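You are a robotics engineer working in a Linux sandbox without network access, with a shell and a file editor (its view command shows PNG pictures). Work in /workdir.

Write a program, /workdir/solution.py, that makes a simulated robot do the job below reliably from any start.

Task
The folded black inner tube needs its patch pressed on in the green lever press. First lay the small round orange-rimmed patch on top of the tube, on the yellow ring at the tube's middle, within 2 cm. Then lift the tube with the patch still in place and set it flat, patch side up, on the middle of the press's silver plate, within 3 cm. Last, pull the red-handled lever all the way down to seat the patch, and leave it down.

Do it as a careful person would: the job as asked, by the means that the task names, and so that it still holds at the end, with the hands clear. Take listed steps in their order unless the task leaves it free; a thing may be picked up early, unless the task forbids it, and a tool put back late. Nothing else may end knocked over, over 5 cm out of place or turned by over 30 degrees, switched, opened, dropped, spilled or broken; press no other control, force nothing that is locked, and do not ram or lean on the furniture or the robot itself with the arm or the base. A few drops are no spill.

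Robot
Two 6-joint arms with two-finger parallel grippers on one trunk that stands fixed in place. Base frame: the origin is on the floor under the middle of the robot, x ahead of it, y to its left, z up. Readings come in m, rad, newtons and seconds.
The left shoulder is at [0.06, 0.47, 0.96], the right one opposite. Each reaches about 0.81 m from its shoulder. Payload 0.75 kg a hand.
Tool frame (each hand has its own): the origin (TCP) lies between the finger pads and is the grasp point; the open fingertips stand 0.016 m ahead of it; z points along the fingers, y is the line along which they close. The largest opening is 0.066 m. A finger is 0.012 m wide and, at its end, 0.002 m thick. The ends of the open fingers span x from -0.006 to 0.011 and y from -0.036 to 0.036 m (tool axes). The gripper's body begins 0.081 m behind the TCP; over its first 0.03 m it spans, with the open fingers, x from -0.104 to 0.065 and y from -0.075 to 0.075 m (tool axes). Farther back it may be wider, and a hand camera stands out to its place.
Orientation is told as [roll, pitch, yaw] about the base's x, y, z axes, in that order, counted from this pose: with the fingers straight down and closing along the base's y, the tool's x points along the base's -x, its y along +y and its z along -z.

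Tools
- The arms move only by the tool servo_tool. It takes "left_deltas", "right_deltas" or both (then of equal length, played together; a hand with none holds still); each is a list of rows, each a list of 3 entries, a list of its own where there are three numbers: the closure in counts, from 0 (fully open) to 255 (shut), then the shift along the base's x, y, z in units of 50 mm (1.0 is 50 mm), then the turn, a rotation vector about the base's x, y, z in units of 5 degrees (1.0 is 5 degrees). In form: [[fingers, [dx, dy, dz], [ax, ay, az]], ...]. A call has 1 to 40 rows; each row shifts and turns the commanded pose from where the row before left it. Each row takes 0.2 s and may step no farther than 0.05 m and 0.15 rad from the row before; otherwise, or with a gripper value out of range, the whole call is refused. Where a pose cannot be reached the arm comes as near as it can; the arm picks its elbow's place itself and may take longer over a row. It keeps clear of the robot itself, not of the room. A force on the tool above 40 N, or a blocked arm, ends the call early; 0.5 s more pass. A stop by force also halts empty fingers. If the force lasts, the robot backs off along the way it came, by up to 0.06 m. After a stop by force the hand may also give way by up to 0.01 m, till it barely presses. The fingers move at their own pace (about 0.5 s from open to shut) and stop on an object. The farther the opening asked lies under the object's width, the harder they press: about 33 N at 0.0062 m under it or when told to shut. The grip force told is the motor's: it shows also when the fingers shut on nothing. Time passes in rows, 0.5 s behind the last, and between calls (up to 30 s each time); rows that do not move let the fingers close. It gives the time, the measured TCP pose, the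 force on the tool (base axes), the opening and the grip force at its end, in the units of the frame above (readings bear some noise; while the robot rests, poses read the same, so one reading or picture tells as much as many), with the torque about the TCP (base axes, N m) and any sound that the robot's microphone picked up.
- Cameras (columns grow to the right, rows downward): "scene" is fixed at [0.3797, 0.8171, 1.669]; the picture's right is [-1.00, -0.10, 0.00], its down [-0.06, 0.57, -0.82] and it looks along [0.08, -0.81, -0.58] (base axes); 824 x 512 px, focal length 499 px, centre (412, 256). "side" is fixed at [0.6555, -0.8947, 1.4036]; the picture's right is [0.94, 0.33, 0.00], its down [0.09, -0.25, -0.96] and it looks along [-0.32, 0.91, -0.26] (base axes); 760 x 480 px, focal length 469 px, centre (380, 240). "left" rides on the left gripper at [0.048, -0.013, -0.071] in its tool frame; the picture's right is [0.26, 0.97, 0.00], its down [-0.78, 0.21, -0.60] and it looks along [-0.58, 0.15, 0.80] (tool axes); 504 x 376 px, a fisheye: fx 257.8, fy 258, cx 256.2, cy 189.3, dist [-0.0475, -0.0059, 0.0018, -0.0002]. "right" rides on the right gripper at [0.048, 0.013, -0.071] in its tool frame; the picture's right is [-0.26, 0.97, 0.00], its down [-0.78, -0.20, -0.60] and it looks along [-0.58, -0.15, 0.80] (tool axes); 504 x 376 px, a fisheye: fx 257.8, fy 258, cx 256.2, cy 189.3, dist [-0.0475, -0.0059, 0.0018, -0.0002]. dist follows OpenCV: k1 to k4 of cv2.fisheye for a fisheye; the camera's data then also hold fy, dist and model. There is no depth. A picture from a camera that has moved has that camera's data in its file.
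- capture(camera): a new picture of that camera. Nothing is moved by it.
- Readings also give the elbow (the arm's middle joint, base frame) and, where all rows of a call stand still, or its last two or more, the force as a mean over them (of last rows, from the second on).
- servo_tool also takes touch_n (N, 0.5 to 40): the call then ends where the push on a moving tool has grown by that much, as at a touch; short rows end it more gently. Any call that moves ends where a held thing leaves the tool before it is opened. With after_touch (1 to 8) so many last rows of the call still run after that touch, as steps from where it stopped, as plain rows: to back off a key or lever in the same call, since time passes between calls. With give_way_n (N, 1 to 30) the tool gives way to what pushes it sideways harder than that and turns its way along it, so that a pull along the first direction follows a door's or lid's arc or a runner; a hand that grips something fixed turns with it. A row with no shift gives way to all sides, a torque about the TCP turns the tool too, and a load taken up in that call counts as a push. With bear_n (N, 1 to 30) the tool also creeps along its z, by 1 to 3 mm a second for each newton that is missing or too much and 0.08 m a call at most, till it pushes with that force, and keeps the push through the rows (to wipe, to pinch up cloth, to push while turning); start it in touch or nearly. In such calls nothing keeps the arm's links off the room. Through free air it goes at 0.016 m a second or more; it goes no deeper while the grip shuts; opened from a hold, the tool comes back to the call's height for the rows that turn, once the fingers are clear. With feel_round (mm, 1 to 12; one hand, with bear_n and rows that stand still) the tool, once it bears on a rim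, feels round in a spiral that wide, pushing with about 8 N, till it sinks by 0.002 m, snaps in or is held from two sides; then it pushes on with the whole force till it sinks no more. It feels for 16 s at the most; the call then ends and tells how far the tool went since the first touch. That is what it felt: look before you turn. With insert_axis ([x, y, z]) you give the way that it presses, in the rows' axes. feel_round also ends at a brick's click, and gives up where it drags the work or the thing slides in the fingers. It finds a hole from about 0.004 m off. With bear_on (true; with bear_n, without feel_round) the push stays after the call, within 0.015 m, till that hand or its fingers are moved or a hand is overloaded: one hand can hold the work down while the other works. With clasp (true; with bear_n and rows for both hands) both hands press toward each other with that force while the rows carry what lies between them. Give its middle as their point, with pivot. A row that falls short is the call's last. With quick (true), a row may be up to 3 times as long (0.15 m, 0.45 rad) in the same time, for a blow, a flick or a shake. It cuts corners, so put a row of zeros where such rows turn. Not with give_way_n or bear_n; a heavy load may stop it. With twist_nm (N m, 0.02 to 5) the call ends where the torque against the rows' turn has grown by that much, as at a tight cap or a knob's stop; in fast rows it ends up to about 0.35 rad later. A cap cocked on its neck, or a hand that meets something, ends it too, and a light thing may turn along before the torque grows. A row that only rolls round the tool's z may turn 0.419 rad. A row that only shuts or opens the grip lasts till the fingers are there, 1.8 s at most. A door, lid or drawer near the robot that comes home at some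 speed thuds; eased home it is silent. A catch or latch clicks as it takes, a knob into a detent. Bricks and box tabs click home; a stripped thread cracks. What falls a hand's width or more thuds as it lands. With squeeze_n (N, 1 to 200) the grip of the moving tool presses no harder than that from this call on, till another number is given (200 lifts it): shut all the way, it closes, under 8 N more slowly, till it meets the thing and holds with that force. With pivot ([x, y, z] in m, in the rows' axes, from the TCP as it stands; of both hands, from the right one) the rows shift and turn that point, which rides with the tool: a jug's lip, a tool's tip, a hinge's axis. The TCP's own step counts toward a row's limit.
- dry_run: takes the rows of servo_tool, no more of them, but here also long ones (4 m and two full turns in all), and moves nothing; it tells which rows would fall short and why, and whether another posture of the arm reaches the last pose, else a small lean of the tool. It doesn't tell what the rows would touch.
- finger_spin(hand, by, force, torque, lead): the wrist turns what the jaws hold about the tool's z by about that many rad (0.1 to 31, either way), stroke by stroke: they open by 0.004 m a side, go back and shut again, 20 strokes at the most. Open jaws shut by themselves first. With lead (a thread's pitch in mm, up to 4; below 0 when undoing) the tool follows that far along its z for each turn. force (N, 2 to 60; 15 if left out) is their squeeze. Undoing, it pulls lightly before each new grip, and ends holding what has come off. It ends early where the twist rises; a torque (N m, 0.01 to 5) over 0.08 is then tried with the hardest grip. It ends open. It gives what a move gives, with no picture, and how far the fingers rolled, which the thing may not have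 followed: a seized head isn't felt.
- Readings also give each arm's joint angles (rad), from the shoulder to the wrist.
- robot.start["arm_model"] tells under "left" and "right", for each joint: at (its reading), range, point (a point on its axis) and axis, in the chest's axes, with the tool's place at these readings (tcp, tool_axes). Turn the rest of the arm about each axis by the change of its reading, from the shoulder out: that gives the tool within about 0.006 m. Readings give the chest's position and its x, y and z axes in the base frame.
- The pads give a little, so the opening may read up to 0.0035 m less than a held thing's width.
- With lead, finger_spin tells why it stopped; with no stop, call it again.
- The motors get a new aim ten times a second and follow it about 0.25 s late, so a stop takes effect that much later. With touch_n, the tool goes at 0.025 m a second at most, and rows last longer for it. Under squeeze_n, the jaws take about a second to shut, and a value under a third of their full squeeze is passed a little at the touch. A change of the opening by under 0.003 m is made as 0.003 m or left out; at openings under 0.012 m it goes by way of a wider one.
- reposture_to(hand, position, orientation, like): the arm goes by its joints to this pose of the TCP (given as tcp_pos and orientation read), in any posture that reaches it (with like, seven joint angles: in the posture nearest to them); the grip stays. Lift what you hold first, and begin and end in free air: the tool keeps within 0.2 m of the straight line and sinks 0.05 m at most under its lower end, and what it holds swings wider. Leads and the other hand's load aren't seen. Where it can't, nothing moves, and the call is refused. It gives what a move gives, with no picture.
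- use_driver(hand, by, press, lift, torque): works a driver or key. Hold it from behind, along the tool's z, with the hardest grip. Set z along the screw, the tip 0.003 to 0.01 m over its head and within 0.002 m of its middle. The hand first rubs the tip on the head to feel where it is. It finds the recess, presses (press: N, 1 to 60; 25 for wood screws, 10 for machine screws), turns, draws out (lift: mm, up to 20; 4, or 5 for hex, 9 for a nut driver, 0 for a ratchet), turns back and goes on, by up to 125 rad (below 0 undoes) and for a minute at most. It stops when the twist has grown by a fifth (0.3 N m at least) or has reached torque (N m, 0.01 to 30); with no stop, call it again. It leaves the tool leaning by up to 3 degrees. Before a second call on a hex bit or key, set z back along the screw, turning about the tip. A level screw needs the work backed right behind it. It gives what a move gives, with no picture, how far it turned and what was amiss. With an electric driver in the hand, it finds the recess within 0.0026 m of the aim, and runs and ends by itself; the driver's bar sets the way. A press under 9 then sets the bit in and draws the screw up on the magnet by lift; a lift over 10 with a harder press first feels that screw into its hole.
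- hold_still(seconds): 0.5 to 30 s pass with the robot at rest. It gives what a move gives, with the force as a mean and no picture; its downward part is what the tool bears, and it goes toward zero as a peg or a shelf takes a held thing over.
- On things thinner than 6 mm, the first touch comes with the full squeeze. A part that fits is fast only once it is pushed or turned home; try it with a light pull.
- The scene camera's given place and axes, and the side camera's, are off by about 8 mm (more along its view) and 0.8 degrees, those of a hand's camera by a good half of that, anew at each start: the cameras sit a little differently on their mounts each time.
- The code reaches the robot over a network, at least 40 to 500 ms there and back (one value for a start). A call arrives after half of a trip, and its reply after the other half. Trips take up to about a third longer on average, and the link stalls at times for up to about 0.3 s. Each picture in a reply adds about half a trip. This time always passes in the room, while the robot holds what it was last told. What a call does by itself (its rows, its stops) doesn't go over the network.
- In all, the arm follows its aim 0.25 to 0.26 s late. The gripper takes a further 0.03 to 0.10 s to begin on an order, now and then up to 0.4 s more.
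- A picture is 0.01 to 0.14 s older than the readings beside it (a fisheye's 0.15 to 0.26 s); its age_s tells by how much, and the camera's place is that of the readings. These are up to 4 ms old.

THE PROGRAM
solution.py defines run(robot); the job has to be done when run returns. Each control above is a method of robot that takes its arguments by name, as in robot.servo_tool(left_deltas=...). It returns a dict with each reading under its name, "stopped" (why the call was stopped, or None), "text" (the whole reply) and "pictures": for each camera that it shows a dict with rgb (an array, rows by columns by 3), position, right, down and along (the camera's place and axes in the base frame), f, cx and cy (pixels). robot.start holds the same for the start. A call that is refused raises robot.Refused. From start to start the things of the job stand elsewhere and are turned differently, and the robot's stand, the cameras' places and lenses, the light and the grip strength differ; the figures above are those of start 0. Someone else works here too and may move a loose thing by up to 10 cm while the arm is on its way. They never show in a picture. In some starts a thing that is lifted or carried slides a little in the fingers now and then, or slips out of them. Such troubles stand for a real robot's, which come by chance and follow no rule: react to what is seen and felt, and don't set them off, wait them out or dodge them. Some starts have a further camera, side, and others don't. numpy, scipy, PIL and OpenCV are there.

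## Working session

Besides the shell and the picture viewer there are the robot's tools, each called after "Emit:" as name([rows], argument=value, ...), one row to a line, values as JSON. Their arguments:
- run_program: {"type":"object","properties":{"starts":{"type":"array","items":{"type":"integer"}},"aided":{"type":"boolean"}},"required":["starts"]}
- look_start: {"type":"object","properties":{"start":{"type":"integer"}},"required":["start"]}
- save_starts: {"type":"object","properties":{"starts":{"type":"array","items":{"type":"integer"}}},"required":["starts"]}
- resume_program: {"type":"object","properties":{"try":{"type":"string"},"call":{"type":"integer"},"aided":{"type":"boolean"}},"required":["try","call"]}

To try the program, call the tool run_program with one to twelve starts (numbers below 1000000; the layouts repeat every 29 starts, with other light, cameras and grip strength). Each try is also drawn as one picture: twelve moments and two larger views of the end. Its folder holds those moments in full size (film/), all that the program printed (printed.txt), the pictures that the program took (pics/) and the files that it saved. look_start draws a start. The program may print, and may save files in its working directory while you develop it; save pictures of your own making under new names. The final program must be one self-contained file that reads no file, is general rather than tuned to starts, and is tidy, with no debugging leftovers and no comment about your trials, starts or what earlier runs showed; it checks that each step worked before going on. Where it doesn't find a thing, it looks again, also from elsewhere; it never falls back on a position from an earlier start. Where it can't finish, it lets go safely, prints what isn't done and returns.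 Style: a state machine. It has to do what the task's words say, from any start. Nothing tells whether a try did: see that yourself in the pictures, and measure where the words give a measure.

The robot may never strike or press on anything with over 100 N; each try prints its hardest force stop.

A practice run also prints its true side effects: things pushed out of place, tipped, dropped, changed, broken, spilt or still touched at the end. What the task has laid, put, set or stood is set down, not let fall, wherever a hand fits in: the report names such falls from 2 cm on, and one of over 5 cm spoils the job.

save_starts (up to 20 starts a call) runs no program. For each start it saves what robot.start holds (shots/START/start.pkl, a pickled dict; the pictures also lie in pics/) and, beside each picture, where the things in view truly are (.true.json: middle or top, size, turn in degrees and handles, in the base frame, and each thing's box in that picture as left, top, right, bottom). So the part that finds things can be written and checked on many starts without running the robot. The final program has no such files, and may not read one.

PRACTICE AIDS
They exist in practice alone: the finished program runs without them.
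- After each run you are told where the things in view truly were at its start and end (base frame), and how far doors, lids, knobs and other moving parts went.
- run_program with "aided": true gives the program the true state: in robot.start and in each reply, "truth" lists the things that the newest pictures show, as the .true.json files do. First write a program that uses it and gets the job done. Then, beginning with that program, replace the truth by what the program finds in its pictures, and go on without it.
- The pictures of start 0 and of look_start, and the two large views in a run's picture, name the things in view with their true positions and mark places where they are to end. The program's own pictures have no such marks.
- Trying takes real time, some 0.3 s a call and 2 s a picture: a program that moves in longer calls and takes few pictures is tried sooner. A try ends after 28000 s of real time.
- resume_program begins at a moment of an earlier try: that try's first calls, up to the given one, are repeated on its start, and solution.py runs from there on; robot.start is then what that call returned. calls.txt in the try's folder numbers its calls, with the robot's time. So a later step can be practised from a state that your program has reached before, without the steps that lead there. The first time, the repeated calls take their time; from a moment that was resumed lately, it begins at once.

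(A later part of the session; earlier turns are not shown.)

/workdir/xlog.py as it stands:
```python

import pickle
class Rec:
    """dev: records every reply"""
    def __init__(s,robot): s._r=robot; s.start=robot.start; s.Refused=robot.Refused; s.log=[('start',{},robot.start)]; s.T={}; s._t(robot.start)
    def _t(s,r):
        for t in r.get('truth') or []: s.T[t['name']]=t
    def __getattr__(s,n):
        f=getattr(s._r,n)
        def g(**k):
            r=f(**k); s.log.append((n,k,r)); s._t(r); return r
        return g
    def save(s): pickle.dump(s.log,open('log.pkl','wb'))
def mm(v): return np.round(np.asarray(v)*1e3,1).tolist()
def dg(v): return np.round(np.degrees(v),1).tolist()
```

Emit:
run_program(starts=[38,39,40,41,42,43,44,45], aided=true)

```text
start 38: the program ran to its end; ended at 98 s after 68 calls; force stops 0; side effects: vulcaniser arm was not taken as far as it goes; picture: runs/017_start38/film.png
truly, at the start (base frame, m): tube patch middle [0.631, -0.141, 0.881], turned 52.0 degrees; folded inner tube middle [0.587, 0.037, 0.897], turned 90.0 degrees; vulcaniser plate top [0.64, 0.25, 0.9], turned -90.0 degrees; tube vulcaniser clamp lever middle [0.709, 0.25, 1.116], turned to 0.0 degrees (shut 0.0, open 40.0); tube vulcaniser switch middle [0.486, 0.37, 0.83], turned to 0.0 degrees (shut 0.0, open 90.0)
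truly, at the end (base frame, m): tube patch middle [0.671, 0.251, 0.909], turned 125.0 degrees; folded inner tube middle [0.639, 0.251, 0.917], turned 156.0 degrees; vulcaniser plate top [0.64, 0.25, 0.9], turned -90.0 degrees; tube vulcaniser clamp lever middle [0.709, 0.25, 1.116], turned to 0.0 degrees (shut 0.0, open 40.0); tube vulcaniser switch middle [0.486, 0.37, 0.83], turned to 0.0 degrees (shut 0.0, open 90.0)
truly, parts that move: tube vulcaniser clamp lever turns from 0 (shut) to 40 (open) degrees: 0 at the start, 0 to 0 on the way, 0 at the end; tube vulcaniser switch turns from 0 (shut) to 90 (open) degrees: 0 at the start, 0 to 0 on the way, 0 at the end
Not finished (no arm can bring the patch to its place): the patch is not on the ring, the lever is not down.
FAULT:patchoff [-32.3, -11.9] survey inspect pick(patch r 50) lift carry set_down withdraw(42) inspect inspect pick(tube l 50) lift carry set_down withdraw(6) inspect
t 98 believed misses 33.7 1.5 mounts [True, True]

start 39: the program ran to its end; ended at 162 s after 94 calls; force stops 0; side effects: vulcaniser arm was not taken as far as it goes; picture: runs/017_start39/film.png
truly, at the start (base frame, m): tube patch middle [0.516, -0.103, 0.881], turned 39.0 degrees; folded inner tube middle [0.634, -0.054, 0.897], turned 90.0 degrees; vulcaniser plate top [0.59, 0.25, 0.9], turned -90.0 degrees; tube vulcaniser clamp lever middle [0.659, 0.25, 1.116], turned to 0.0 degrees (shut 0.0, open 40.0); tube vulcaniser switch middle [0.436, 0.37, 0.83], turned to 0.0 degrees (shut 0.0, open 90.0)
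truly, at the end (base frame, m): tube patch middle [0.566, 0.266, 0.909], turned 97.0 degrees; folded inner tube middle [0.583, 0.248, 0.917], turned 134.0 degrees; vulcaniser plate top [0.59, 0.25, 0.9], turned -90.0 degrees; tube vulcaniser clamp lever middle [0.659, 0.25, 1.116], turned to 0.0 degrees (shut 0.0, open 40.0); tube vulcaniser switch middle [0.436, 0.37, 0.83], turned to 0.0 degrees (shut 0.0, open 90.0)
truly, parts that move: tube vulcaniser clamp lever turns from 0 (shut) to 40 (open) degrees: 0 at the start, 0 to 0 on the way, 0 at the end; tube vulcaniser switch turns from 0 (shut) to 90 (open) degrees: 0 at the start, 0 to 0 on the way, 0 at the end
Not finished (no arm can bring the patch to its place): the patch is not on the ring, the lever is not down.
FAULT:patchoff [28.1, 0.6] survey inspect pick(patch r 50) lift carry set_down withdraw(42) inspect inspect pick(tube l 55) lift STOP recover withdraw(0) inspect pick(tube l 55) lift carry set_down withdraw(6) inspect
t 162 believed misses 25.4 6.6 mounts [True, True]

start 40: the program ran to its end; ended at 212 s after 154 calls; force stops 2, the hardest at 40 N; side effects: none; picture: runs/017_start40/film.png
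truly, at the start (base frame, m): tube patch middle [0.621, -0.071, 0.881], turned 157.0 degrees; folded inner tube middle [0.586, 0.079, 0.897], turned 90.0 degrees; vulcaniser plate top [0.59, 0.3, 0.9], turned -90.0 degrees; tube vulcaniser clamp lever middle [0.659, 0.3, 1.116], turned to 0.0 degrees (shut 0.0, open 40.0); tube vulcaniser switch middle [0.436, 0.42, 0.83], turned to 0.0 degrees (shut 0.0, open 90.0)
truly, at the end (base frame, m): tube patch middle [0.585, 0.297, 0.909], turned -69.0 degrees; folded inner tube middle [0.584, 0.298, 0.917], turned 164.0 degrees; vulcaniser plate top [0.59, 0.3, 0.9], turned -90.0 degrees; tube vulcaniser clamp lever middle [0.63, 0.3, 1.009], turned to 38.1 degrees (shut 0.0, open 40.0); tube vulcaniser switch middle [0.436, 0.42, 0.83], turned to 0.0 degrees (shut 0.0, open 90.0)
truly, parts that move: tube vulcaniser clamp lever turns from 0 (shut) to 40 (open) degrees: 0 at the start, 0 to 38.1 on the way, 38.1 at the end; tube vulcaniser switch turns from 0 (shut) to 90 (open) degrees: 0 at the start, 0 to 0 on the way, 0 at the end
Done: the patch is on the tube, the tube is on the plate and the lever is down.
FAULT:edge [54.0, -35.1] survey inspect pick(patch r 44 R) withdraw(58) inspect pick(patch r 55 R) lift carry set_down withdraw(42) inspect inspect pick(patch l 38) lift carry set_down withdraw(42) inspect pick(patch l 38) lift carry set_down withdraw(42) inspect pick(tube l 50) lift carry set_down withdraw(6) inspect grip_lever pull_lever release_lever(39) H37.4 check_lever
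t 211 believed misses 0.6 4.6 mounts [True, True]

start 41: the program ran to its end; ended at 140 s after 62 calls; force stops 0; side effects: tube patch on the floor; tube patch was dropped, not set down; vulcaniser arm was not taken as far as it goes; picture: runs/017_start41/film.png
truly, at the start (base frame, m): tube patch middle [0.533, -0.079, 0.881], turned -71.0 degrees; folded inner tube middle [0.431, 0.063, 0.897], turned 90.0 degrees; vulcaniser plate top [0.54, 0.3, 0.9], turned -90.0 degrees; tube vulcaniser clamp lever middle [0.609, 0.3, 1.116], turned to 0.0 degrees (shut 0.0, open 40.0); tube vulcaniser switch middle [0.386, 0.42, 0.83], turned to 0.0 degrees (shut 0.0, open 90.0)
truly, at the end (base frame, m): tube patch middle [0.243, 0.107, 0.001], turned -21.0 degrees; folded inner tube middle [0.431, 0.063, 0.897], turned 90.0 degrees; vulcaniser plate top [0.54, 0.3, 0.9], turned -90.0 degrees; tube vulcaniser clamp lever middle [0.609, 0.3, 1.116], turned to 0.0 degrees (shut 0.0, open 40.0); tube vulcaniser switch middle [0.386, 0.42, 0.83], turned to 0.0 degrees (shut 0.0, open 90.0)
truly, parts that move: tube vulcaniser clamp lever turns from 0 (shut) to 40 (open) degrees: 0 at the start, 0 to 0 on the way, 0 at the end; tube vulcaniser switch turns from 0 (shut) to 90 (open) degrees: 0 at the start, 0 to 0 on the way, 0 at the end
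Not finished (no arm can bring the patch to its place): the patch is not on the ring, the tube is not on the plate, the lever is not down.
FAULT:edge [24.4, 48.7] survey inspect pick(patch r 30) lift carry STOP recover withdraw(32) inspect survey search_bench
t 140 believed misses 386.8 259.1 mounts [True, True]

start 42: the program ran to its end; ended at 81 s after 94 calls; force stops 0; side effects: vulcaniser arm was not taken as far as it goes; picture: runs/017_start42/film.png
truly, at the start (base frame, m): tube patch middle [0.589, -0.068, 0.881], turned -149.0 degrees; folded inner tube middle [0.486, 0.061, 0.897], turned 90.0 degrees; vulcaniser plate top [0.59, 0.3, 0.9], turned -90.0 degrees; tube vulcaniser clamp lever middle [0.659, 0.3, 1.116], turned to 0.0 degrees (shut 0.0, open 40.0); tube vulcaniser switch middle [0.436, 0.42, 0.83], turned to 0.0 degrees (shut 0.0, open 90.0)
truly, at the end (base frame, m): tube patch middle [0.468, 0.016, 0.889], turned -147.0 degrees; folded inner tube middle [0.485, 0.061, 0.897], turned 90.0 degrees; vulcaniser plate top [0.59, 0.3, 0.9], turned -90.0 degrees; tube vulcaniser clamp lever middle [0.659, 0.3, 1.116], turned to 0.0 degrees (shut 0.0, open 40.0); tube vulcaniser switch middle [0.436, 0.42, 0.83], turned to 0.0 degrees (shut 0.0, open 90.0)
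truly, parts that move: tube vulcaniser clamp lever turns from 0 (shut) to 40 (open) degrees: 0 at the start, 0 to 0 on the way, 0 at the end; tube vulcaniser switch turns from 0 (shut) to 90 (open) degrees: 0 at the start, 0 to 0 on the way, 0 at the end
Not finished (too many attempts at 'decide'): the patch is not on the ring, the tube is not on the plate, the lever is not down.
FAULT:patchoff [-31.5, 6.9] survey inspect pick(patch r 44) lift carry set_down survey carry set_down survey carry set_down survey carry set_down survey carry set_down survey carry set_down survey carry set_down survey carry set_down survey carry set_down survey carry set_down survey carry set_down survey carry set_down survey carry set_down survey carry set_down survey carry set_down survey carry set_down survey carry set_down survey carry set_down survey carry set_down survey carry set_down survey carry set_down survey carry set_down survey carry set_down survey
t 80 believed misses 154.7 256.4 mounts [True, True]

start 43: the program ran to its end; ended at 117 s after 68 calls; force stops 0; side effects: vulcaniser arm was not taken as far as it goes; picture: runs/017_start43/film.png
truly, at the start (base frame, m): tube patch middle [0.391, -0.154, 0.881], turned 139.0 degrees; folded inner tube middle [0.354, -0.01, 0.897], turned 90.0 degrees; vulcaniser plate top [0.44, 0.2, 0.9], turned -90.0 degrees; tube vulcaniser clamp lever middle [0.509, 0.2, 1.116], turned to 0.0 degrees (shut 0.0, open 40.0); tube vulcaniser switch middle [0.286, 0.32, 0.83], turned to 0.0 degrees (shut 0.0, open 90.0)
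truly, at the end (base frame, m): tube patch middle [0.418, 0.229, 0.909], turned -129.0 degrees; folded inner tube middle [0.442, 0.205, 0.917], turned 157.0 degrees; vulcaniser plate top [0.44, 0.2, 0.9], turned -90.0 degrees; tube vulcaniser clamp lever middle [0.509, 0.2, 1.116], turned to 0.0 degrees (shut 0.0, open 40.0); tube vulcaniser switch middle [0.286, 0.32, 0.83], turned to 0.0 degrees (shut 0.0, open 90.0)
truly, parts that move: tube vulcaniser clamp lever turns from 0 (shut) to 40 (open) degrees: 0 at the start, 0 to 0 on the way, 0 at the end; tube vulcaniser switch turns from 0 (shut) to 90 (open) degrees: 0 at the start, 0 to 0 on the way, 0 at the end
Not finished (no arm can bring the patch to its place): the patch is not on the ring, the lever is not down.
FAULT:patchoff [24.5, -9.9] survey inspect pick(patch r 22) lift carry set_down withdraw(42) inspect inspect pick(tube l 50) lift carry set_down withdraw(6) inspect
t 117 believed misses 34.5 5.9 mounts [True, True]

start 44: the program ran to its end; ended at 145 s after 112 calls; force stops 0; side effects: vulcaniser arm was not taken as far as it goes; picture: runs/017_start44/film.png
truly, at the start (base frame, m): tube patch middle [0.628, -0.148, 0.881], turned -90.0 degrees; folded inner tube middle [0.492, -0.029, 0.897], turned 90.0 degrees; vulcaniser plate top [0.54, 0.2, 0.9], turned -90.0 degrees; tube vulcaniser clamp lever middle [0.609, 0.2, 1.116], turned to 0.0 degrees (shut 0.0, open 40.0); tube vulcaniser switch middle [0.386, 0.32, 0.83], turned to 0.0 degrees (shut 0.0, open 90.0)
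truly, at the end (base frame, m): tube patch middle [0.509, 0.208, 0.909], turned -20.0 degrees; folded inner tube middle [0.539, 0.199, 0.917], turned 151.0 degrees; vulcaniser plate top [0.54, 0.2, 0.9], turned -90.0 degrees; tube vulcaniser clamp lever middle [0.609, 0.2, 1.116], turned to 0.0 degrees (shut 0.0, open 40.0); tube vulcaniser switch middle [0.386, 0.32, 0.83], turned to 0.0 degrees (shut 0.0, open 90.0)
truly, parts that move: tube vulcaniser clamp lever turns from 0 (shut) to 40 (open) degrees: 0 at the start, 0 to 0 on the way, 0 at the end; tube vulcaniser switch turns from 0 (shut) to 90 (open) degrees: 0 at the start, 0 to 0 on the way, 0 at the end
Not finished (no arm can bring the patch to its place): the patch is not on the ring, the lever is not down.
FAULT:patchoff [26.1, 1.4] survey inspect pick(patch r 38) lift carry set_down withdraw(42) inspect inspect pick(tube l 50) lift SAG abandon_grasp put_down withdraw(6) inspect pick(tube l 50) lift SAG abandon_grasp put_down withdraw(6) inspect pick(tube l 50) lift carry set_down withdraw(7) inspect
t 145 believed misses 31.1 1.1 mounts [True, True]

start 45: the program ran to its end; ended at 515 s after 380 calls; force stops 1, the hardest at 40 N; side effects: none; picture: runs/017_start45/film.png
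truly, at the start (base frame, m): tube patch middle [0.456, -0.157, 0.881], turned -146.0 degrees; folded inner tube middle [0.335, -0.08, 0.897], turned 90.0 degrees; vulcaniser plate top [0.44, 0.2, 0.9], turned -90.0 degrees; tube vulcaniser clamp lever middle [0.509, 0.2, 1.116], turned to 0.0 degrees (shut 0.0, open 40.0); tube vulcaniser switch middle [0.286, 0.32, 0.83], turned to 0.0 degrees (shut 0.0, open 90.0)
truly, at the end (base frame, m): tube patch middle [0.433, 0.2, 0.909], turned -83.0 degrees; folded inner tube middle [0.432, 0.196, 0.917], turned 145.0 degrees; vulcaniser plate top [0.44, 0.2, 0.9], turned -90.0 degrees; tube vulcaniser clamp lever middle [0.48, 0.2, 1.009], turned to 38.1 degrees (shut 0.0, open 40.0)
truly, parts that move: tube vulcaniser clamp lever turns from 0 (shut) to 40 (open) degrees: 0 at the start, 0 to 38.2 on the way, 38.1 at the end; tube vulcaniser switch turns from 0 (shut) to 90 (open) degrees: 0 at the start, 0 to 0 on the way, 0 at the end
Not finished (too many attempts at 'grip_lever'): the lever is not down.
FAULT:edge [-1.2, 36.8] survey inspect pick(patch r 22) lift carry set_down withdraw(43) inspect pick(patch r 22) lift carry set_down withdraw(42) inspect inspect pick(tube l 50) lift STOP recover withdraw(0) inspect pick(tube l 50) lift SAG abandon_grasp put_down withdraw(6) inspect pick(tube l 50) lift carry set_down withdraw(6) inspect grip_lever pull_lever release_lever(40) H41.7 check_lever grip_lever check_lever grip_lever check_lever grip_lever check_lever grip_lever check_lever grip_lever check_lever grip_lever check_lever grip_lever check_lever grip_lever check_lever grip_lever check_lever grip_lever check_lever grip_lever check_lever grip_lever check_lever grip_lever check_lever grip_lever check_lever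 grip_lever check_lever grip_lever check_lever grip_lever check_lever grip_lever check_lever grip_lever check_lever grip_lever check_lever grip_lever check_lever grip_lever check_lever grip_lever check_lever
t 514 believed misses 4.4 8.9 mounts [True, True]
```

```bash
cd /workdir && ls && wc -l src/*.py && cat mk.sh fault.py trace.py
```

```text
_all.py
a1.py
a2.py
a3.py
calib.py
d1.py
d2.py
d3.py
d4.py
d5.py
d6.py
d7.py
dbg.py
dv.py
e1.py
e2.py
e3.py
e4.py
e5.py
e6.py
explib.py
fault.py
g1.py
h1.py
j.pkl
j1.py
lib.py
lk.py
lk2.py
marker_dev.py
mk.sh
mont.py
nv.py
pics
rep.py
replay.py
runs
shape.pkl
sheet.py
shots
solution.py
src
src_v1
src_v2
src_v3
start0
summ.py
t_c2.py
t_close.py
t_dist.py
t_gw.py
t_held.py
t_ih2.py
t_inhand.py
t_joint.py
t_joint2.py
t_kf.py
t_lever.py
t_p3.py
t_plan.py
t_plan2.py
t_plate.py
t_pred.py
t_scene.py
t_shape.py
t_shape2.py
t_shape3.py
t_tub.py
trace.py
view
xlog.py
  128 src/10_head.py
  274 src/20_view.py
  227 src/30_things.py
  172 src/40_arm.py
   64 src/45_clear.py
  124 src/50_world.py
  171 src/60_plan.py
  392 src/70_job.py
 1552 total
cd /workdir; (cat src/*.py xlog.py fault.py trace.py; echo "FAULTS='$1'.split()") > solution.py; python3 -c "import ast;ast.parse(open('solution.py').read())"

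def inject(job,brief):
    w=job.world; rg=np.random.default_rng(int(job.robot.start['pictures']['scene']['position'][0]*1e5)%100000); st={'n':0}
    F=FAULTS[rg.integers(len(FAULTS))] if FAULTS else ''
    if F: brief.append('FAULT:'+F)
    _d=Job.destination; _w=Job.withdraw
    def until_release(load,offset):
        def dest(self): return _d(self)+(offset() if self.load is load and not st['n'] and not self.plan.relay else 0)
        def withdraw(self):
            if self.hold and self.load is load and not self.plan.relay and flat((self.arm.pose@self.hold).pos-dest(self))<.02: st['n']+=1
            return _w(self)
        withdraw.__name__='withdraw'; Job.destination=dest; Job.withdraw=withdraw
    if 'offset' in F:
        o=rg.uniform(.025,.045)*heading(rg.uniform(0,7)); brief.append(str(mm(o[:2]))); until_release(w.tube,lambda:o)
    if 'edge' in F:
        o=np.array([rg.uniform(-.06,.06),rg.choice([-1,1])*rg.uniform(.03,.055),0]); brief.append(str(mm(o[:2]))); until_release(w.patch,lambda:w.tube.pose.rot@o)
    if 'patchoff' in F:
        o=np.array([rg.choice([-1,1])*rg.uniform(.024,.035),rg.uniform(-.012,.012),0]); brief.append(str(mm(o[:2]))); until_release(w.patch,lambda:w.tube.pose.rot@o)
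        _i=World.in_place
        def in_place(self,load):
            if load is w.patch and st['n']==1:
                if flat(w.tube.pose.pos-w.press.pose.pos)>.05: return True
                st['n']=2
            return _i(self,load)
        World.in_place=in_place
    if 'drop' in F:
        at=rg.uniform(.06,.19); brief.append('%.0f'%(at*1e3)); _go=Arm.go
        def go(self,*path,**k):
            if job.hold and job.load is w.tube and not st['n'] and len(path)>1:
                cut=[i for i,p in enumerate(path) if flat((p@job.hold).pos-w.press.pose.pos)<at]
                if cut:
                    st['n']=1; _go(self,*path[:cut[0]+1],**k); self.set_opening(.012); return
            _go(self,*path,**k)
        Arm.go=go
    if 'lever' in F:
        at=np.radians(rg.uniform(8,30)); brief.append('%.0f'%np.degrees(at)); _p=Arm.play
        def play(self,poses,**k):
            if w.lever>at and not st.get('l'): st['l']=1; self.set_opening(.06); self.opening=0; return True
            return _p(self,poses,**k)
        Arm.play=play
    if 'blind' in F: job.cameras=[]

# ---- dev only
import time as _time
_run=run
def run(robot):
    rec=Rec(robot); job=Job(rec); rec.notes=[]
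    N={'patch':'tube patch','tube':'folded inner tube','press':'vulcaniser plate'}
    def tnow():
        for n,k,r in reversed(rec.log):
            if 't' in r: return r['t']
    def say(*a): print('%3d %5.1f'%(len(rec.log)-1,tnow()),*a,file=OUT); 
    OUT=open('trace.txt','w'); brief=[]
    def wrapstate(name):
        f=getattr(Job,name)
        def g(self):
            x=''
            if name in('pick','carry') and self.plan: x='%s %s tilt %d az %d cost %.2f %s'%(self.load.name,self.arm.side,round(np.degrees(np.arccos(-self.plan.rot[2,2]))),np.degrees(bearing(self.plan.rot[:,2])),self.plan.cost,'RELAY' if self.plan.relay else '')
            if name=='withdraw': x='w %.1f'%(self.arm.opening*1e3)
            if name=='release_lever': x='angle %.1f'%np.degrees(self.world.lever)
            if name not in ('decide',):
                say(name.upper(),x)
                brief.append(name+('(%s %s %d%s)'%(self.load.name,self.arm.side[0],round(np.degrees(np.arccos(-self.plan.rot[2,2]))),' R'*self.plan.relay) if name=='pick' else '(%.0f)'%(self.arm.opening*1e3) if name=='withdraw' else '(%.0f)'%np.degrees(self.world.lever) if name=='release_lever' else ''))
            try: return f(self)
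            except Stopped as e: say('  STOPPED',str(e)[:90]); brief.append('STOP'); raise
        g.__name__=name; setattr(Job,name,g)
    for n in 'survey search_press search_bench decide inspect pick lift abandon_grasp put_down carry set_down withdraw recover grip_lever pull_lever release_lever check_lever'.split(): wrapstate(n)
    _s=World.sight
    def sight(self,thing,view,arm=None):
        guess=thing.pose; cam=view.camera; ok=_s(self,thing,view,arm)
        rec.notes.append((len(rec.log)-1,thing.name,ok,guess and (guess.pos,guess.rot),(cam.pos,cam.rot),(view.camera.pos,view.camera.rot),ok and (thing.pose.pos,thing.pose.rot),np.packbits(view.blind>0)))
        if thing.name=='tub':
            if ok and guess and flat(guess.pos-thing.pose.pos)>.025: say('   tub moved',mm(thing.pose.pos-guess.pos))
            return ok
        x=''
        if ok:
            t=rec.T.get(N.get(thing.name)); pl=rec.T.get(N['press'])
            if t and pl and thing is not self.press: x='err %s'%mm(self.press.pose.local(thing.pose.pos)[:2]-np.array(t['centre'])[:2]+pl['top'][:2])
            if arm:
                x+=' cam %s'%(np.round((view.camera.pos-cam.pos)*1e3).tolist())
                if thing.pose.tilt>1e-3: x+=' ASKEW %.1f'%np.degrees(thing.pose.tilt)
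                if thing is job.load and flat(arm.pose.pos-thing.pose.at(thing.grip))<.07:
                    F=Pose.level(thing.pose.at(thing.grip),bearing(arm.pose.normal)); x+=' tip %s roll %.1f'%(mm(F.local(arm.pose.at(TIP))),np.degrees(arm.pose.rot[2,1]))
        if job.hold and arm:
            h=arm.pose@job.hold; x+=' held-goal %s tilt %.1f w %.1f'%(mm(h.pos-job.destination()) if thing.pose else '',np.degrees(h.tilt),arm.opening*1e3)
            t=rec.T.get(N[job.load.name])
            if t: x+=' z %.3f true %s %s'%(h.pos[2]-job.load.rise,t['foot_top_z'][0],t['tilt'])
        say('   saw' if ok else '   no',thing.name,x)
        return ok
    World.sight=sight
    _h=Job.sight_handle
    def sh(self):
        was=self.world.lever; r=_h(self)
        if was>0: brief.append('H%s'%('-' if r is None else '%.1f'%np.degrees(lever_angle_of((r-self.hinge)@self.world.press.pose.rot))))
        say('   handle',r is not None and mm(r-handle_pose(self.world.press.pose,was).pos)); return r
    Job.sight_handle=sh
    inject(job,brief)
    _f=Arm.follow; MISS=[]
    def follow(self,path,speed):
        d=np.linalg.norm(path[-1].pos-self.pose.pos); _f(self,path,speed); MISS.append((speed,d,*(self.pose.pos-path[-1].pos)))
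    Arm.follow=follow
    _l=TubeWatch.level_hold
    def level_hold(self,view,tool):
        r=_l(self,view,tool); h=tool@job.hold; t=rec.T.get(N['tube']); pl=rec.T.get(N['press'])
        x='held-goal %s z %.3f tilt %.1f w %.1f'%(mm(h.pos-job.destination()),h.pos[2]-TUBE_THICK,np.degrees(h.tilt),job.arm.opening*1e3)
        if t and pl: x+=' err %s true %s %s'%(mm(job.world.press.pose.local(h.pos)[:2]-np.array(t['centre'])[:2]+pl['top'][:2]),t['foot_top_z'][0],t['tilt'])
        if r is None: brief.append('SAG')
        say('   watch','SAG' if r is None else 'swing %.1f'%np.degrees((self.hold.inverse()@r).yaw),x); return r
    TubeWatch.level_hold=level_hold
    try: job.run()
    finally:
        w=job.world; print(' '.join(brief))
        if not w.missing(): print('t %.0f believed misses'%tnow(),mm(flat(w.patch.pose.pos-w.goal(w.patch))),mm(flat(w.tube.pose.pos-w.goal(w.tube))),'mounts',[a.mount is not None for a in job.arms])
        OUT.close(); pickle.dump(MISS,open('miss.pkl','wb')); rec.save(); pickle.dump(rec.notes,open('notes.pkl','wb'))
```

```bash
cd /workdir && cat src/10_head.py src/20_view.py
```

```text
"""Lay a patch on an inner tube, set the tube in the lever press and pull the lever down.

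The fixed cameras tell roughly where things are. Every grasp and every placing is then steered by the
hand's own camera, which is first calibrated against the fingertips that it sees.
"""
from collections import Counter
from contextlib import suppress
from dataclasses import dataclass, replace
from functools import cached_property
from itertools import product
from typing import Callable

import cv2
import numpy as np
from scipy.spatial.distance import cdist
from scipy.spatial.transform import Rotation

# ---------------------------------------------------------------- sizes of the things (m, rad)

BENCH_Z = 0.88
BENCH_X, BENCH_Y = (-0.14, 0.26), (-0.42, 0.18)      # in the press's frame: origin on the plate's middle
PLATE_HALF, PLATE_RISE = 0.09, 0.02
HINGE = np.array([0.21, 0.0, 0.12])
HANDLE_UP = np.array([0.01, 0.0, 0.39])
HANDLE_RADIUS, HANDLE_HALF = 0.014, 0.05
LEVER_TRAVEL = np.radians(40)

PATCH_RADIUS, PATCH_RIM_TOP = 0.0217, 0.0015
PATCH_CORE, PATCH_TOP = 0.0156, 0.002

TUBE_HALF, TUBE_CORNER, TUBE_THICK = np.array([0.0997, 0.042]), 0.027, 0.008
RING_RADIUS, RING_TOP = 0.0268, 0.0004
VALVE = np.array([0.0803, 0.0, 0.0])                 # in the tube's frame: origin on the ring's middle
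VALVE_RADIUS, VALVE_HEIGHT = 0.0035, 0.0263

TUB_RADIUS, TUB_HEIGHT = 0.036, 0.09

TIP = np.array([0.0097, 0.0, 0.016])                 # tool frame: between the fingertips' lower corners
FULL_OPENING = 0.066

UP = np.array([0.0, 0.0, 1.0])


# ---------------------------------------------------------------- geometry

def unit(v):
    return v / np.maximum(np.linalg.norm(v, axis=-1, keepdims=True), 1e-12)


def turn(rotvec):
    return Rotation.from_rotvec(rotvec).as_matrix()


def rotvec(rot):
    return Rotation.from_matrix(rot).as_rotvec()


def heading(angle):
    return np.array([np.cos(angle), np.sin(angle), 0.0])


def bearing(v):
    return np.arctan2(v[1], v[0])


def wrap(angle):
    return (angle + np.pi) % (2 * np.pi) - np.pi


def flat(v):
    """Length of a vector's level part."""
    return float(np.hypot(v[0], v[1]))


@dataclass
class Pose:
    pos: np.ndarray
    rot: np.ndarray

    @staticmethod
    def level(pos, yaw=0.0):
        return Pose(np.array(pos, float), turn(yaw * UP))

    @property
    def yaw(self):
        return bearing(self.rot[:, 0])

    @property
    def normal(self):
        return self.rot[:, 2]

    @property
    def tilt(self):
        return float(np.arccos(np.clip(self.rot[2, 2], -1, 1)))

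    def at(self, local):
        return self.pos + np.asarray(local, float) @ self.rot.T

    def local(self, points):
        return (np.asarray(points, float) - self.pos) @ self.rot

    def moved(self, step):
        """Shifted by step[:3] and turned about its own origin by step[3:], both in the base's axes."""
        return Pose(self.pos + step[:3], turn(step[3:]) @ self.rot)

    def plus(self, shift):
        return Pose(self.pos + shift, self.rot)

    def step_to(self, other):
        return np.r_[other.pos - self.pos, rotvec(other.rot @ self.rot.T)]

    def toward(self, other, share):
        return self.moved(share * self.step_to(other))

    def swung(self, pivot, spin):
        """Turned by a rotation matrix about a point."""
        return Pose(pivot + spin @ (self.pos - pivot), spin @ self.rot)

    def shifted(self, local, yaw=0.0):
        return Pose(self.at(local), self.rot @ turn(yaw * UP))

    def __matmul__(self, other):
        return Pose(self.at(other.pos), self.rot @ other.rot)

    def inverse(self):
        return Pose(-self.pos @ self.rot, self.rot.T)


# ---------------------------------------------------------------- pictures and pose fitting

EDGE_BIAS = 4.0      # px that a fit counts for each point's error, since the points of an edge err together


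class View:
    """A picture with its camera. `mount` corrects the camera's place; `blind` marks useless pixels."""

    def __init__(self, picture, mount=None):
        self.picture = picture
        self.rgb = np.asarray(picture["rgb"], np.float32)
        axes = np.array([picture["right"], picture["down"], picture["along"]], float).T
        self.camera = Pose(np.array(picture["position"], float), Rotation.from_matrix(axes).as_matrix())
        if mount is not None:
            self.camera = self.camera @ mount
        self.fisheye = picture.get("model") == "fisheye"
        self.blind = np.zeros(self.rgb.shape[:2], np.float32)
        if self.fisheye:
            rows, cols = np.indices(self.blind.shape)
            self.blind[np.hypot(cols - picture["cx"], rows - picture["cy"]) > picture["f"]] = 1

    def project(self, points):
        p, q = self.picture, self.camera.local(points)
        if self.fisheye:
            r = np.maximum(np.hypot(q[..., 0], q[..., 1]), 1e-9)
            angle = np.minimum(np.arctan2(r, q[..., 2]), 1.7)
            k = p["dist"]
            scale = angle * np.polyval([k[3], k[2], k[1], k[0], 1.0], angle ** 2) / r
        else:
            scale = 1 / np.maximum(q[..., 2], 1e-3)
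        return np.stack([p["cx"] + p["f"] * scale * q[..., 0], p["cy"] + p.get("fy", p["f"]) * scale * q[..., 1]], -1)

    def pixels_per_metre(self, point):
        return self.picture["f"] / np.linalg.norm(point - self.camera.pos)

    def onto(self, point, height):
        """Where the line of sight to a point meets a level plane."""
        sight = point - self.camera.pos
        return self.camera.pos + sight * (height - self.camera.pos[2]) / sight[2]

    def facing(self, point):
        """The plane through a point that faces the camera; its x is level."""
        sight = unit(point - self.camera.pos)
        across = unit(np.cross(sight, UP))
        return Pose(point, np.c_[across, np.cross(sight, across), sight])

    def hide(self, points, margin=4):
        """Mark what lies behind the hull of these points."""
        hull = cv2.convexHull(np.clip(self.project(points), -2000, 2000).astype(np.int32))
        cv2.fillConvexPoly(self.blind, hull, 1.0)
        cv2.polylines(self.blind, [hull], True, 1.0, 2 * margin)

    @staticmethod
    def sample(image, uv, outside=0.0):
        grid = np.clip(uv, -3000, 3000).astype(np.float32).reshape(len(uv), -1, 2)
        values = cv2.remap(image, grid[..., 0], grid[..., 1], cv2.INTER_LINEAR, borderValue=outside)
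        return values.reshape(uv.shape[:-1])

    def sees(self, uv):
        return self.sample(self.blind, uv, 1.0) < 0.1

    @cached_property
    def shades(self):
        """Pictures in which one colour each stands out, scaled so that a clear edge is worth about 1."""
        r, g, b = cv2.GaussianBlur(self.rgb, (0, 0), 0.6).transpose(2, 0, 1)
        total = r + g + b + 45
        light, green = np.sqrt(total / 3) / 3, 25 * (2 * g - r - b) / total
        return {
            "light": light,
            "green": green,
            "ground": light + 0.2 * green,
            "orange": (r - g) / 55,
            "yellow": (g - b - np.abs(r - g)) / 45,
            "brass": 5 * (r - b) / total,
            "red": 4 * (r - np.maximum(g, b)) / total,
            "blue": 8 * (b - np.maximum(r, g)) / total,
        }

    def plan(self, shade, plane, reach, cell):
        """One shade as seen from above a plane: the cells' places in that plane, values and validity."""
        steps = np.arange(-reach, reach + cell / 2, cell)
        x, y = np.meshgrid(steps, steps, indexing="ij")
        places = np.stack([x, y, np.zeros_like(x)], -1)
        uv = self.project(plane.at(places))
        return places, self.sample(self.shades[shade], uv), self.sees(uv).astype(np.float32)


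@dataclass
class Edge:
    """Points of an outline in a thing's frame. `kind` tells how the shade behaves across it:
    "high" or "low" inside, "any" for a step either way, or "line" for a thin bright line."""
    name: str
    points: np.ndarray
    along: np.ndarray
    outward: np.ndarray
    shade: str
    kind: str
    weight: float = 1.0


def circle(name, radius, z, shade, kind, count=48, weight=1.0):
    angles = np.linspace(0, 2 * np.pi, count, endpoint=False)
    outward = np.stack([np.cos(angles), np.sin(angles), np.zeros(count)], -1)
    return Edge(name, radius * outward + z * UP, np.cross(UP, outward), outward, shade, kind, weight)


def segment(name, a, b, outward, shade, kind, count, weight=1.0):
    a, b = np.asarray(a, float), np.asarray(b, float)
    points = a + ((np.arange(count) + 0.5) / count)[:, None] * (b - a)
    return Edge(name, points, np.tile(unit(b - a), (count, 1)), np.tile(outward, (count, 1)), shade, kind, weight)


def polygon(name, corners, shade, kind, spacing, weight=1.0):
    """The sides of a level polygon whose corners run anticlockwise."""
    corners = np.c_[corners, np.zeros(len(corners))]
    sides = [segment(name, a, b, np.cross(unit(b - a), UP), shade, kind, max(1, round(flat(b - a) / spacing)))
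             for a, b in zip(corners, np.roll(corners, -1, 0))]
    return Edge(name, *(np.vstack([getattr(s, part) for s in sides]) for part in ("points", "along", "outward")),
                shade, kind, weight)


def with_wall(edge, eye, depth):
    """The silhouette of a slab: its lower edge wherever the side wall faces the eye."""
    facing = np.sum((eye - edge.points) * edge.outward, -1) > 0
    return replace(edge, points=edge.points - depth * facing[:, None] * UP)


def cylinder(name, foot, height, radius, eye, shade, count):
    """The silhouette of a cylinder that stands on `foot` along z."""
    toward = unit((eye - foot) * [1, 1, 0])
    side = np.cross(UP, toward)
    edges = [segment(name, foot + s * radius * side + 0.1 * height * UP, foot + s * radius * side + 0.9 * height * UP,
                     s * side, shade, "high", count) for s in (-1, 1)]
    angles = np.linspace(-0.6, 0.6, count // 2)[:, None]
    for z, way in ((0.0, -UP), (height, UP)):
        face_shows = (eye - foot - z * UP) @ way > 0
        radial = (np.cos(angles) * toward + np.sin(angles) * side) * (-1 if face_shows else 1)
        edges.append(Edge(name, foot + z * UP + radius * radial, np.cross(UP, radial), np.tile(way, (len(radial), 1)),
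                          shade, "high"))
    return edges


def trace(view, pose, edge, reach):
    """Seek an edge across its expected place: pixels, normals, offsets, and which were visible and found."""
    uv = view.project(pose.at(edge.points))
    along = unit(view.project(pose.at(edge.points + 1e-4 * edge.along)) - uv)
    normal = np.stack([-along[:, 1], along[:, 0]], -1)
    normal *= np.sign(np.sum(normal * (view.project(pose.at(edge.points + 1e-4 * edge.outward)) - uv), -1))[:, None]
    gap = 4
    if edge.kind == "line":
        gap = int(np.clip(0.006 * view.pixels_per_metre(pose.pos), 4, 14))
    steps = 0.5 * np.arange(-int(2 * reach) - gap, int(2 * reach) + gap + 1)
    probe = uv[:, None] + steps[:, None] * normal[:, None]
    profile = np.mean([view.sample(view.shades[edge.shade], probe + s * along[:, None]) for s in (-1, 0, 1)], 0)
    profile = cv2.GaussianBlur(profile, (0, 0), gap / 4, sigmaY=0.01)
    before, here, after = profile[:, :-2 * gap], profile[:, gap:-gap], profile[:, 2 * gap:]
    response = {"high": before - after, "low": after - before, "any": np.abs(after - before),
                "line": here - (before + after) / 2}[edge.kind]
    clear = view.sees(probe)
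    clear = clear[:, :-2 * gap] & clear[:, 2 * gap:]
    steps = steps[gap:-gap]
    liking = response * clear * (1 - 0.4 * (steps / reach) ** 2)
    rows, best = np.arange(len(uv)), np.clip(liking.argmax(1), 1, len(steps) - 2)
    left, peak, right = (response[rows, best + i] for i in (-1, 0, 1))
    offset = steps[best] + 0.5 * np.clip(0.5 * (right - left) / np.maximum(2 * peak - left - right, 1e-6), -1, 1)
    visible = clear[:, len(steps) // 2]
    return uv, normal, offset, visible, visible & clear[rows, best] & (peak > 0.18)


@dataclass
class Fit:
    pose: Pose
    doubt: np.ndarray       # covariance of a step from that pose
    shown: dict = None      # share of each named outline that is in view
    found: dict = None      # share of each named outline that lies on an edge in the picture

    def share(self, name):
        """How much of the part in view agrees with the picture."""
        return self.found[name] / max(self.shown[name], 0.15)


def fit_pose(view, start, model, slack, reaches, likely=None):
    """Move a model's outlines from `start` onto the picture's edges.
    `slack` is how far each of the six values may be off the `likely` pose, which is the start if left out."""
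    pose, likely = start, likely or start
    prior = np.diag(1 / np.square(slack))
    for reach in reaches:
        edges = model(pose.local(view.camera.pos))
        traces = [trace(view, pose, edge, reach) for edge in edges]
        uv, normal, offset, _, found = (np.concatenate(part) for part in zip(*traces))
        points = np.vstack([edge.points for edge in edges])
        weights = found * np.concatenate([np.full(len(edge.points), edge.weight) for edge in edges])
        target = np.sum(uv * normal, -1) + offset

        def miss(trial):
            return target - np.sum(view.project(trial.at(points)) * normal, -1)

        for scale in (reach, reach / 2, reach / 4, reach / 4):
            error = miss(pose)
            slope = np.stack([(error - miss(pose.moved(1e-5 * axis))) / 1e-5 for axis in np.eye(6)], -1)
            trust = weights / (1 + (error / scale) ** 2) ** 2 / max(1.0, reach / 3) ** 2
            doubt = np.linalg.inv(slope.T @ (trust[:, None] * slope) + prior)
            pose = pose.moved(doubt @ (slope.T @ (trust * error) + prior @ pose.step_to(likely)))
    close = max(1.6, 0.001 * view.pixels_per_metre(pose.pos))
    shown, agreed = {}, {}
    for edge in model(pose.local(view.camera.pos)):
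        _, _, offset, visible, found = trace(view, pose, edge, 2 * close + 1)
        shown.setdefault(edge.name, []).extend(visible)
        agreed.setdefault(edge.name, []).extend(found & (np.abs(offset) < close))
    shown, agreed = ({name: np.mean(flags) for name, flags in part.items()} for part in (shown, agreed))
    return Fit(pose, EDGE_BIAS ** 2 * doubt, shown, agreed)


def island_pose(view, guess, shade, outline, spread):
    """By a random search round `guess`, the pose with least of a shade inside an outline and most around it."""
    depths = np.array([0.004, 0.012, 0.025])[:, None, None]
    points = np.vstack([*(outline.points - depths * outline.outward), *(outline.points + depths * outline.outward)])

    def score(steps):
        uv = view.project(guess.pos + steps[:, None, :3] + points @ (turn(steps[:, 3:]) @ guess.rot).transpose(0, 2, 1))
        (inner, outer), clear = np.hsplit(view.sample(view.shades[shade], uv), 2), np.hsplit(view.sees(uv), 2)
        contrast = np.mean(np.clip(outer - inner, -0.8, 0.8) * clear[0] * clear[1], 1)
        return contrast - 0.002 * np.sum((steps / spread) ** 2, 1)

    random = np.random.default_rng(0)
    steps = random.normal(size=(2000, 6)) * spread
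    for _ in range(8):
        best = steps[np.argsort(-score(steps))[:24]]
        a, b, c = best[random.integers(len(best), size=(3, 300))]
        steps = np.vstack([best, a + 0.5 * (b - c) + 0.04 * random.normal(size=a.shape) * spread])
    return guess.moved(best[0])


def band_mean(values, valid, cell, inner, outer):
    """Round each cell of a plan, the mean over a ring-shaped band, and the share of it that is valid."""
    n = int(np.ceil(outer / cell))
    distance = cell * np.hypot(*np.meshgrid(np.arange(-n, n + 1), np.arange(-n, n + 1)))
    kernel = ((distance >= inner) & (distance <= outer)).astype(np.float32)
    kernel /= kernel.sum()
    share = cv2.filter2D(valid, -1, kernel, borderType=cv2.BORDER_CONSTANT)
    return cv2.filter2D(values * valid, -1, kernel, borderType=cv2.BORDER_CONSTANT) / np.maximum(share, 0.35), share


def peaks(places, score, reach, window, least):
    """The places of a plan's local maxima within `reach`, best first."""
    tops = (score >= cv2.dilate(score, np.ones((window, window)))) & (score > least)
    tops &= np.abs(places).max(-1) <= reach
    return places[tops][np.argsort(-score[tops])]


def ring_places(view, shade, plane, reach, inner, outer, count):
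    """The places in a plane that look most like a ring of this shade and about this size."""
    cell = 0.002
    places, values, valid = view.plan(shade, plane, reach + 1.6 * outer, cell)
    values = np.clip(values, -0.3, 1.0)
    score = np.zeros_like(values)
    for k in (0.8, 1.0, 1.25):
        ring, share = band_mean(values, valid, cell, k * inner, k * outer)
        core, _ = band_mean(values, valid, cell, 0, 0.75 * k * inner)
        around, _ = band_mean(values, valid, cell, 1.2 * k * outer, 1.5 * k * outer)
        score = np.maximum(score, (ring - np.maximum(core, around)) * (share > 0.3))
    return peaks(places, score, reach, 15, 0.04)[:count]


def blob_places(view, shade, plane, reach, count):
    """The places in a plane behind which a spot of this shade, some centimetres wide, shows."""
    cell = 0.004
    places, values, valid = view.plan(shade, plane, reach + 0.1, cell)
    values = np.clip(values, 0, 1)
    core, share = band_mean(values, valid, cell, 0, 0.03)
    around, _ = band_mean(values, valid, cell, 0.08, 0.1)
    return peaks(places, (core - 2 * around) * (share > 0.5), reach, 25, 0.15)[:count]
```

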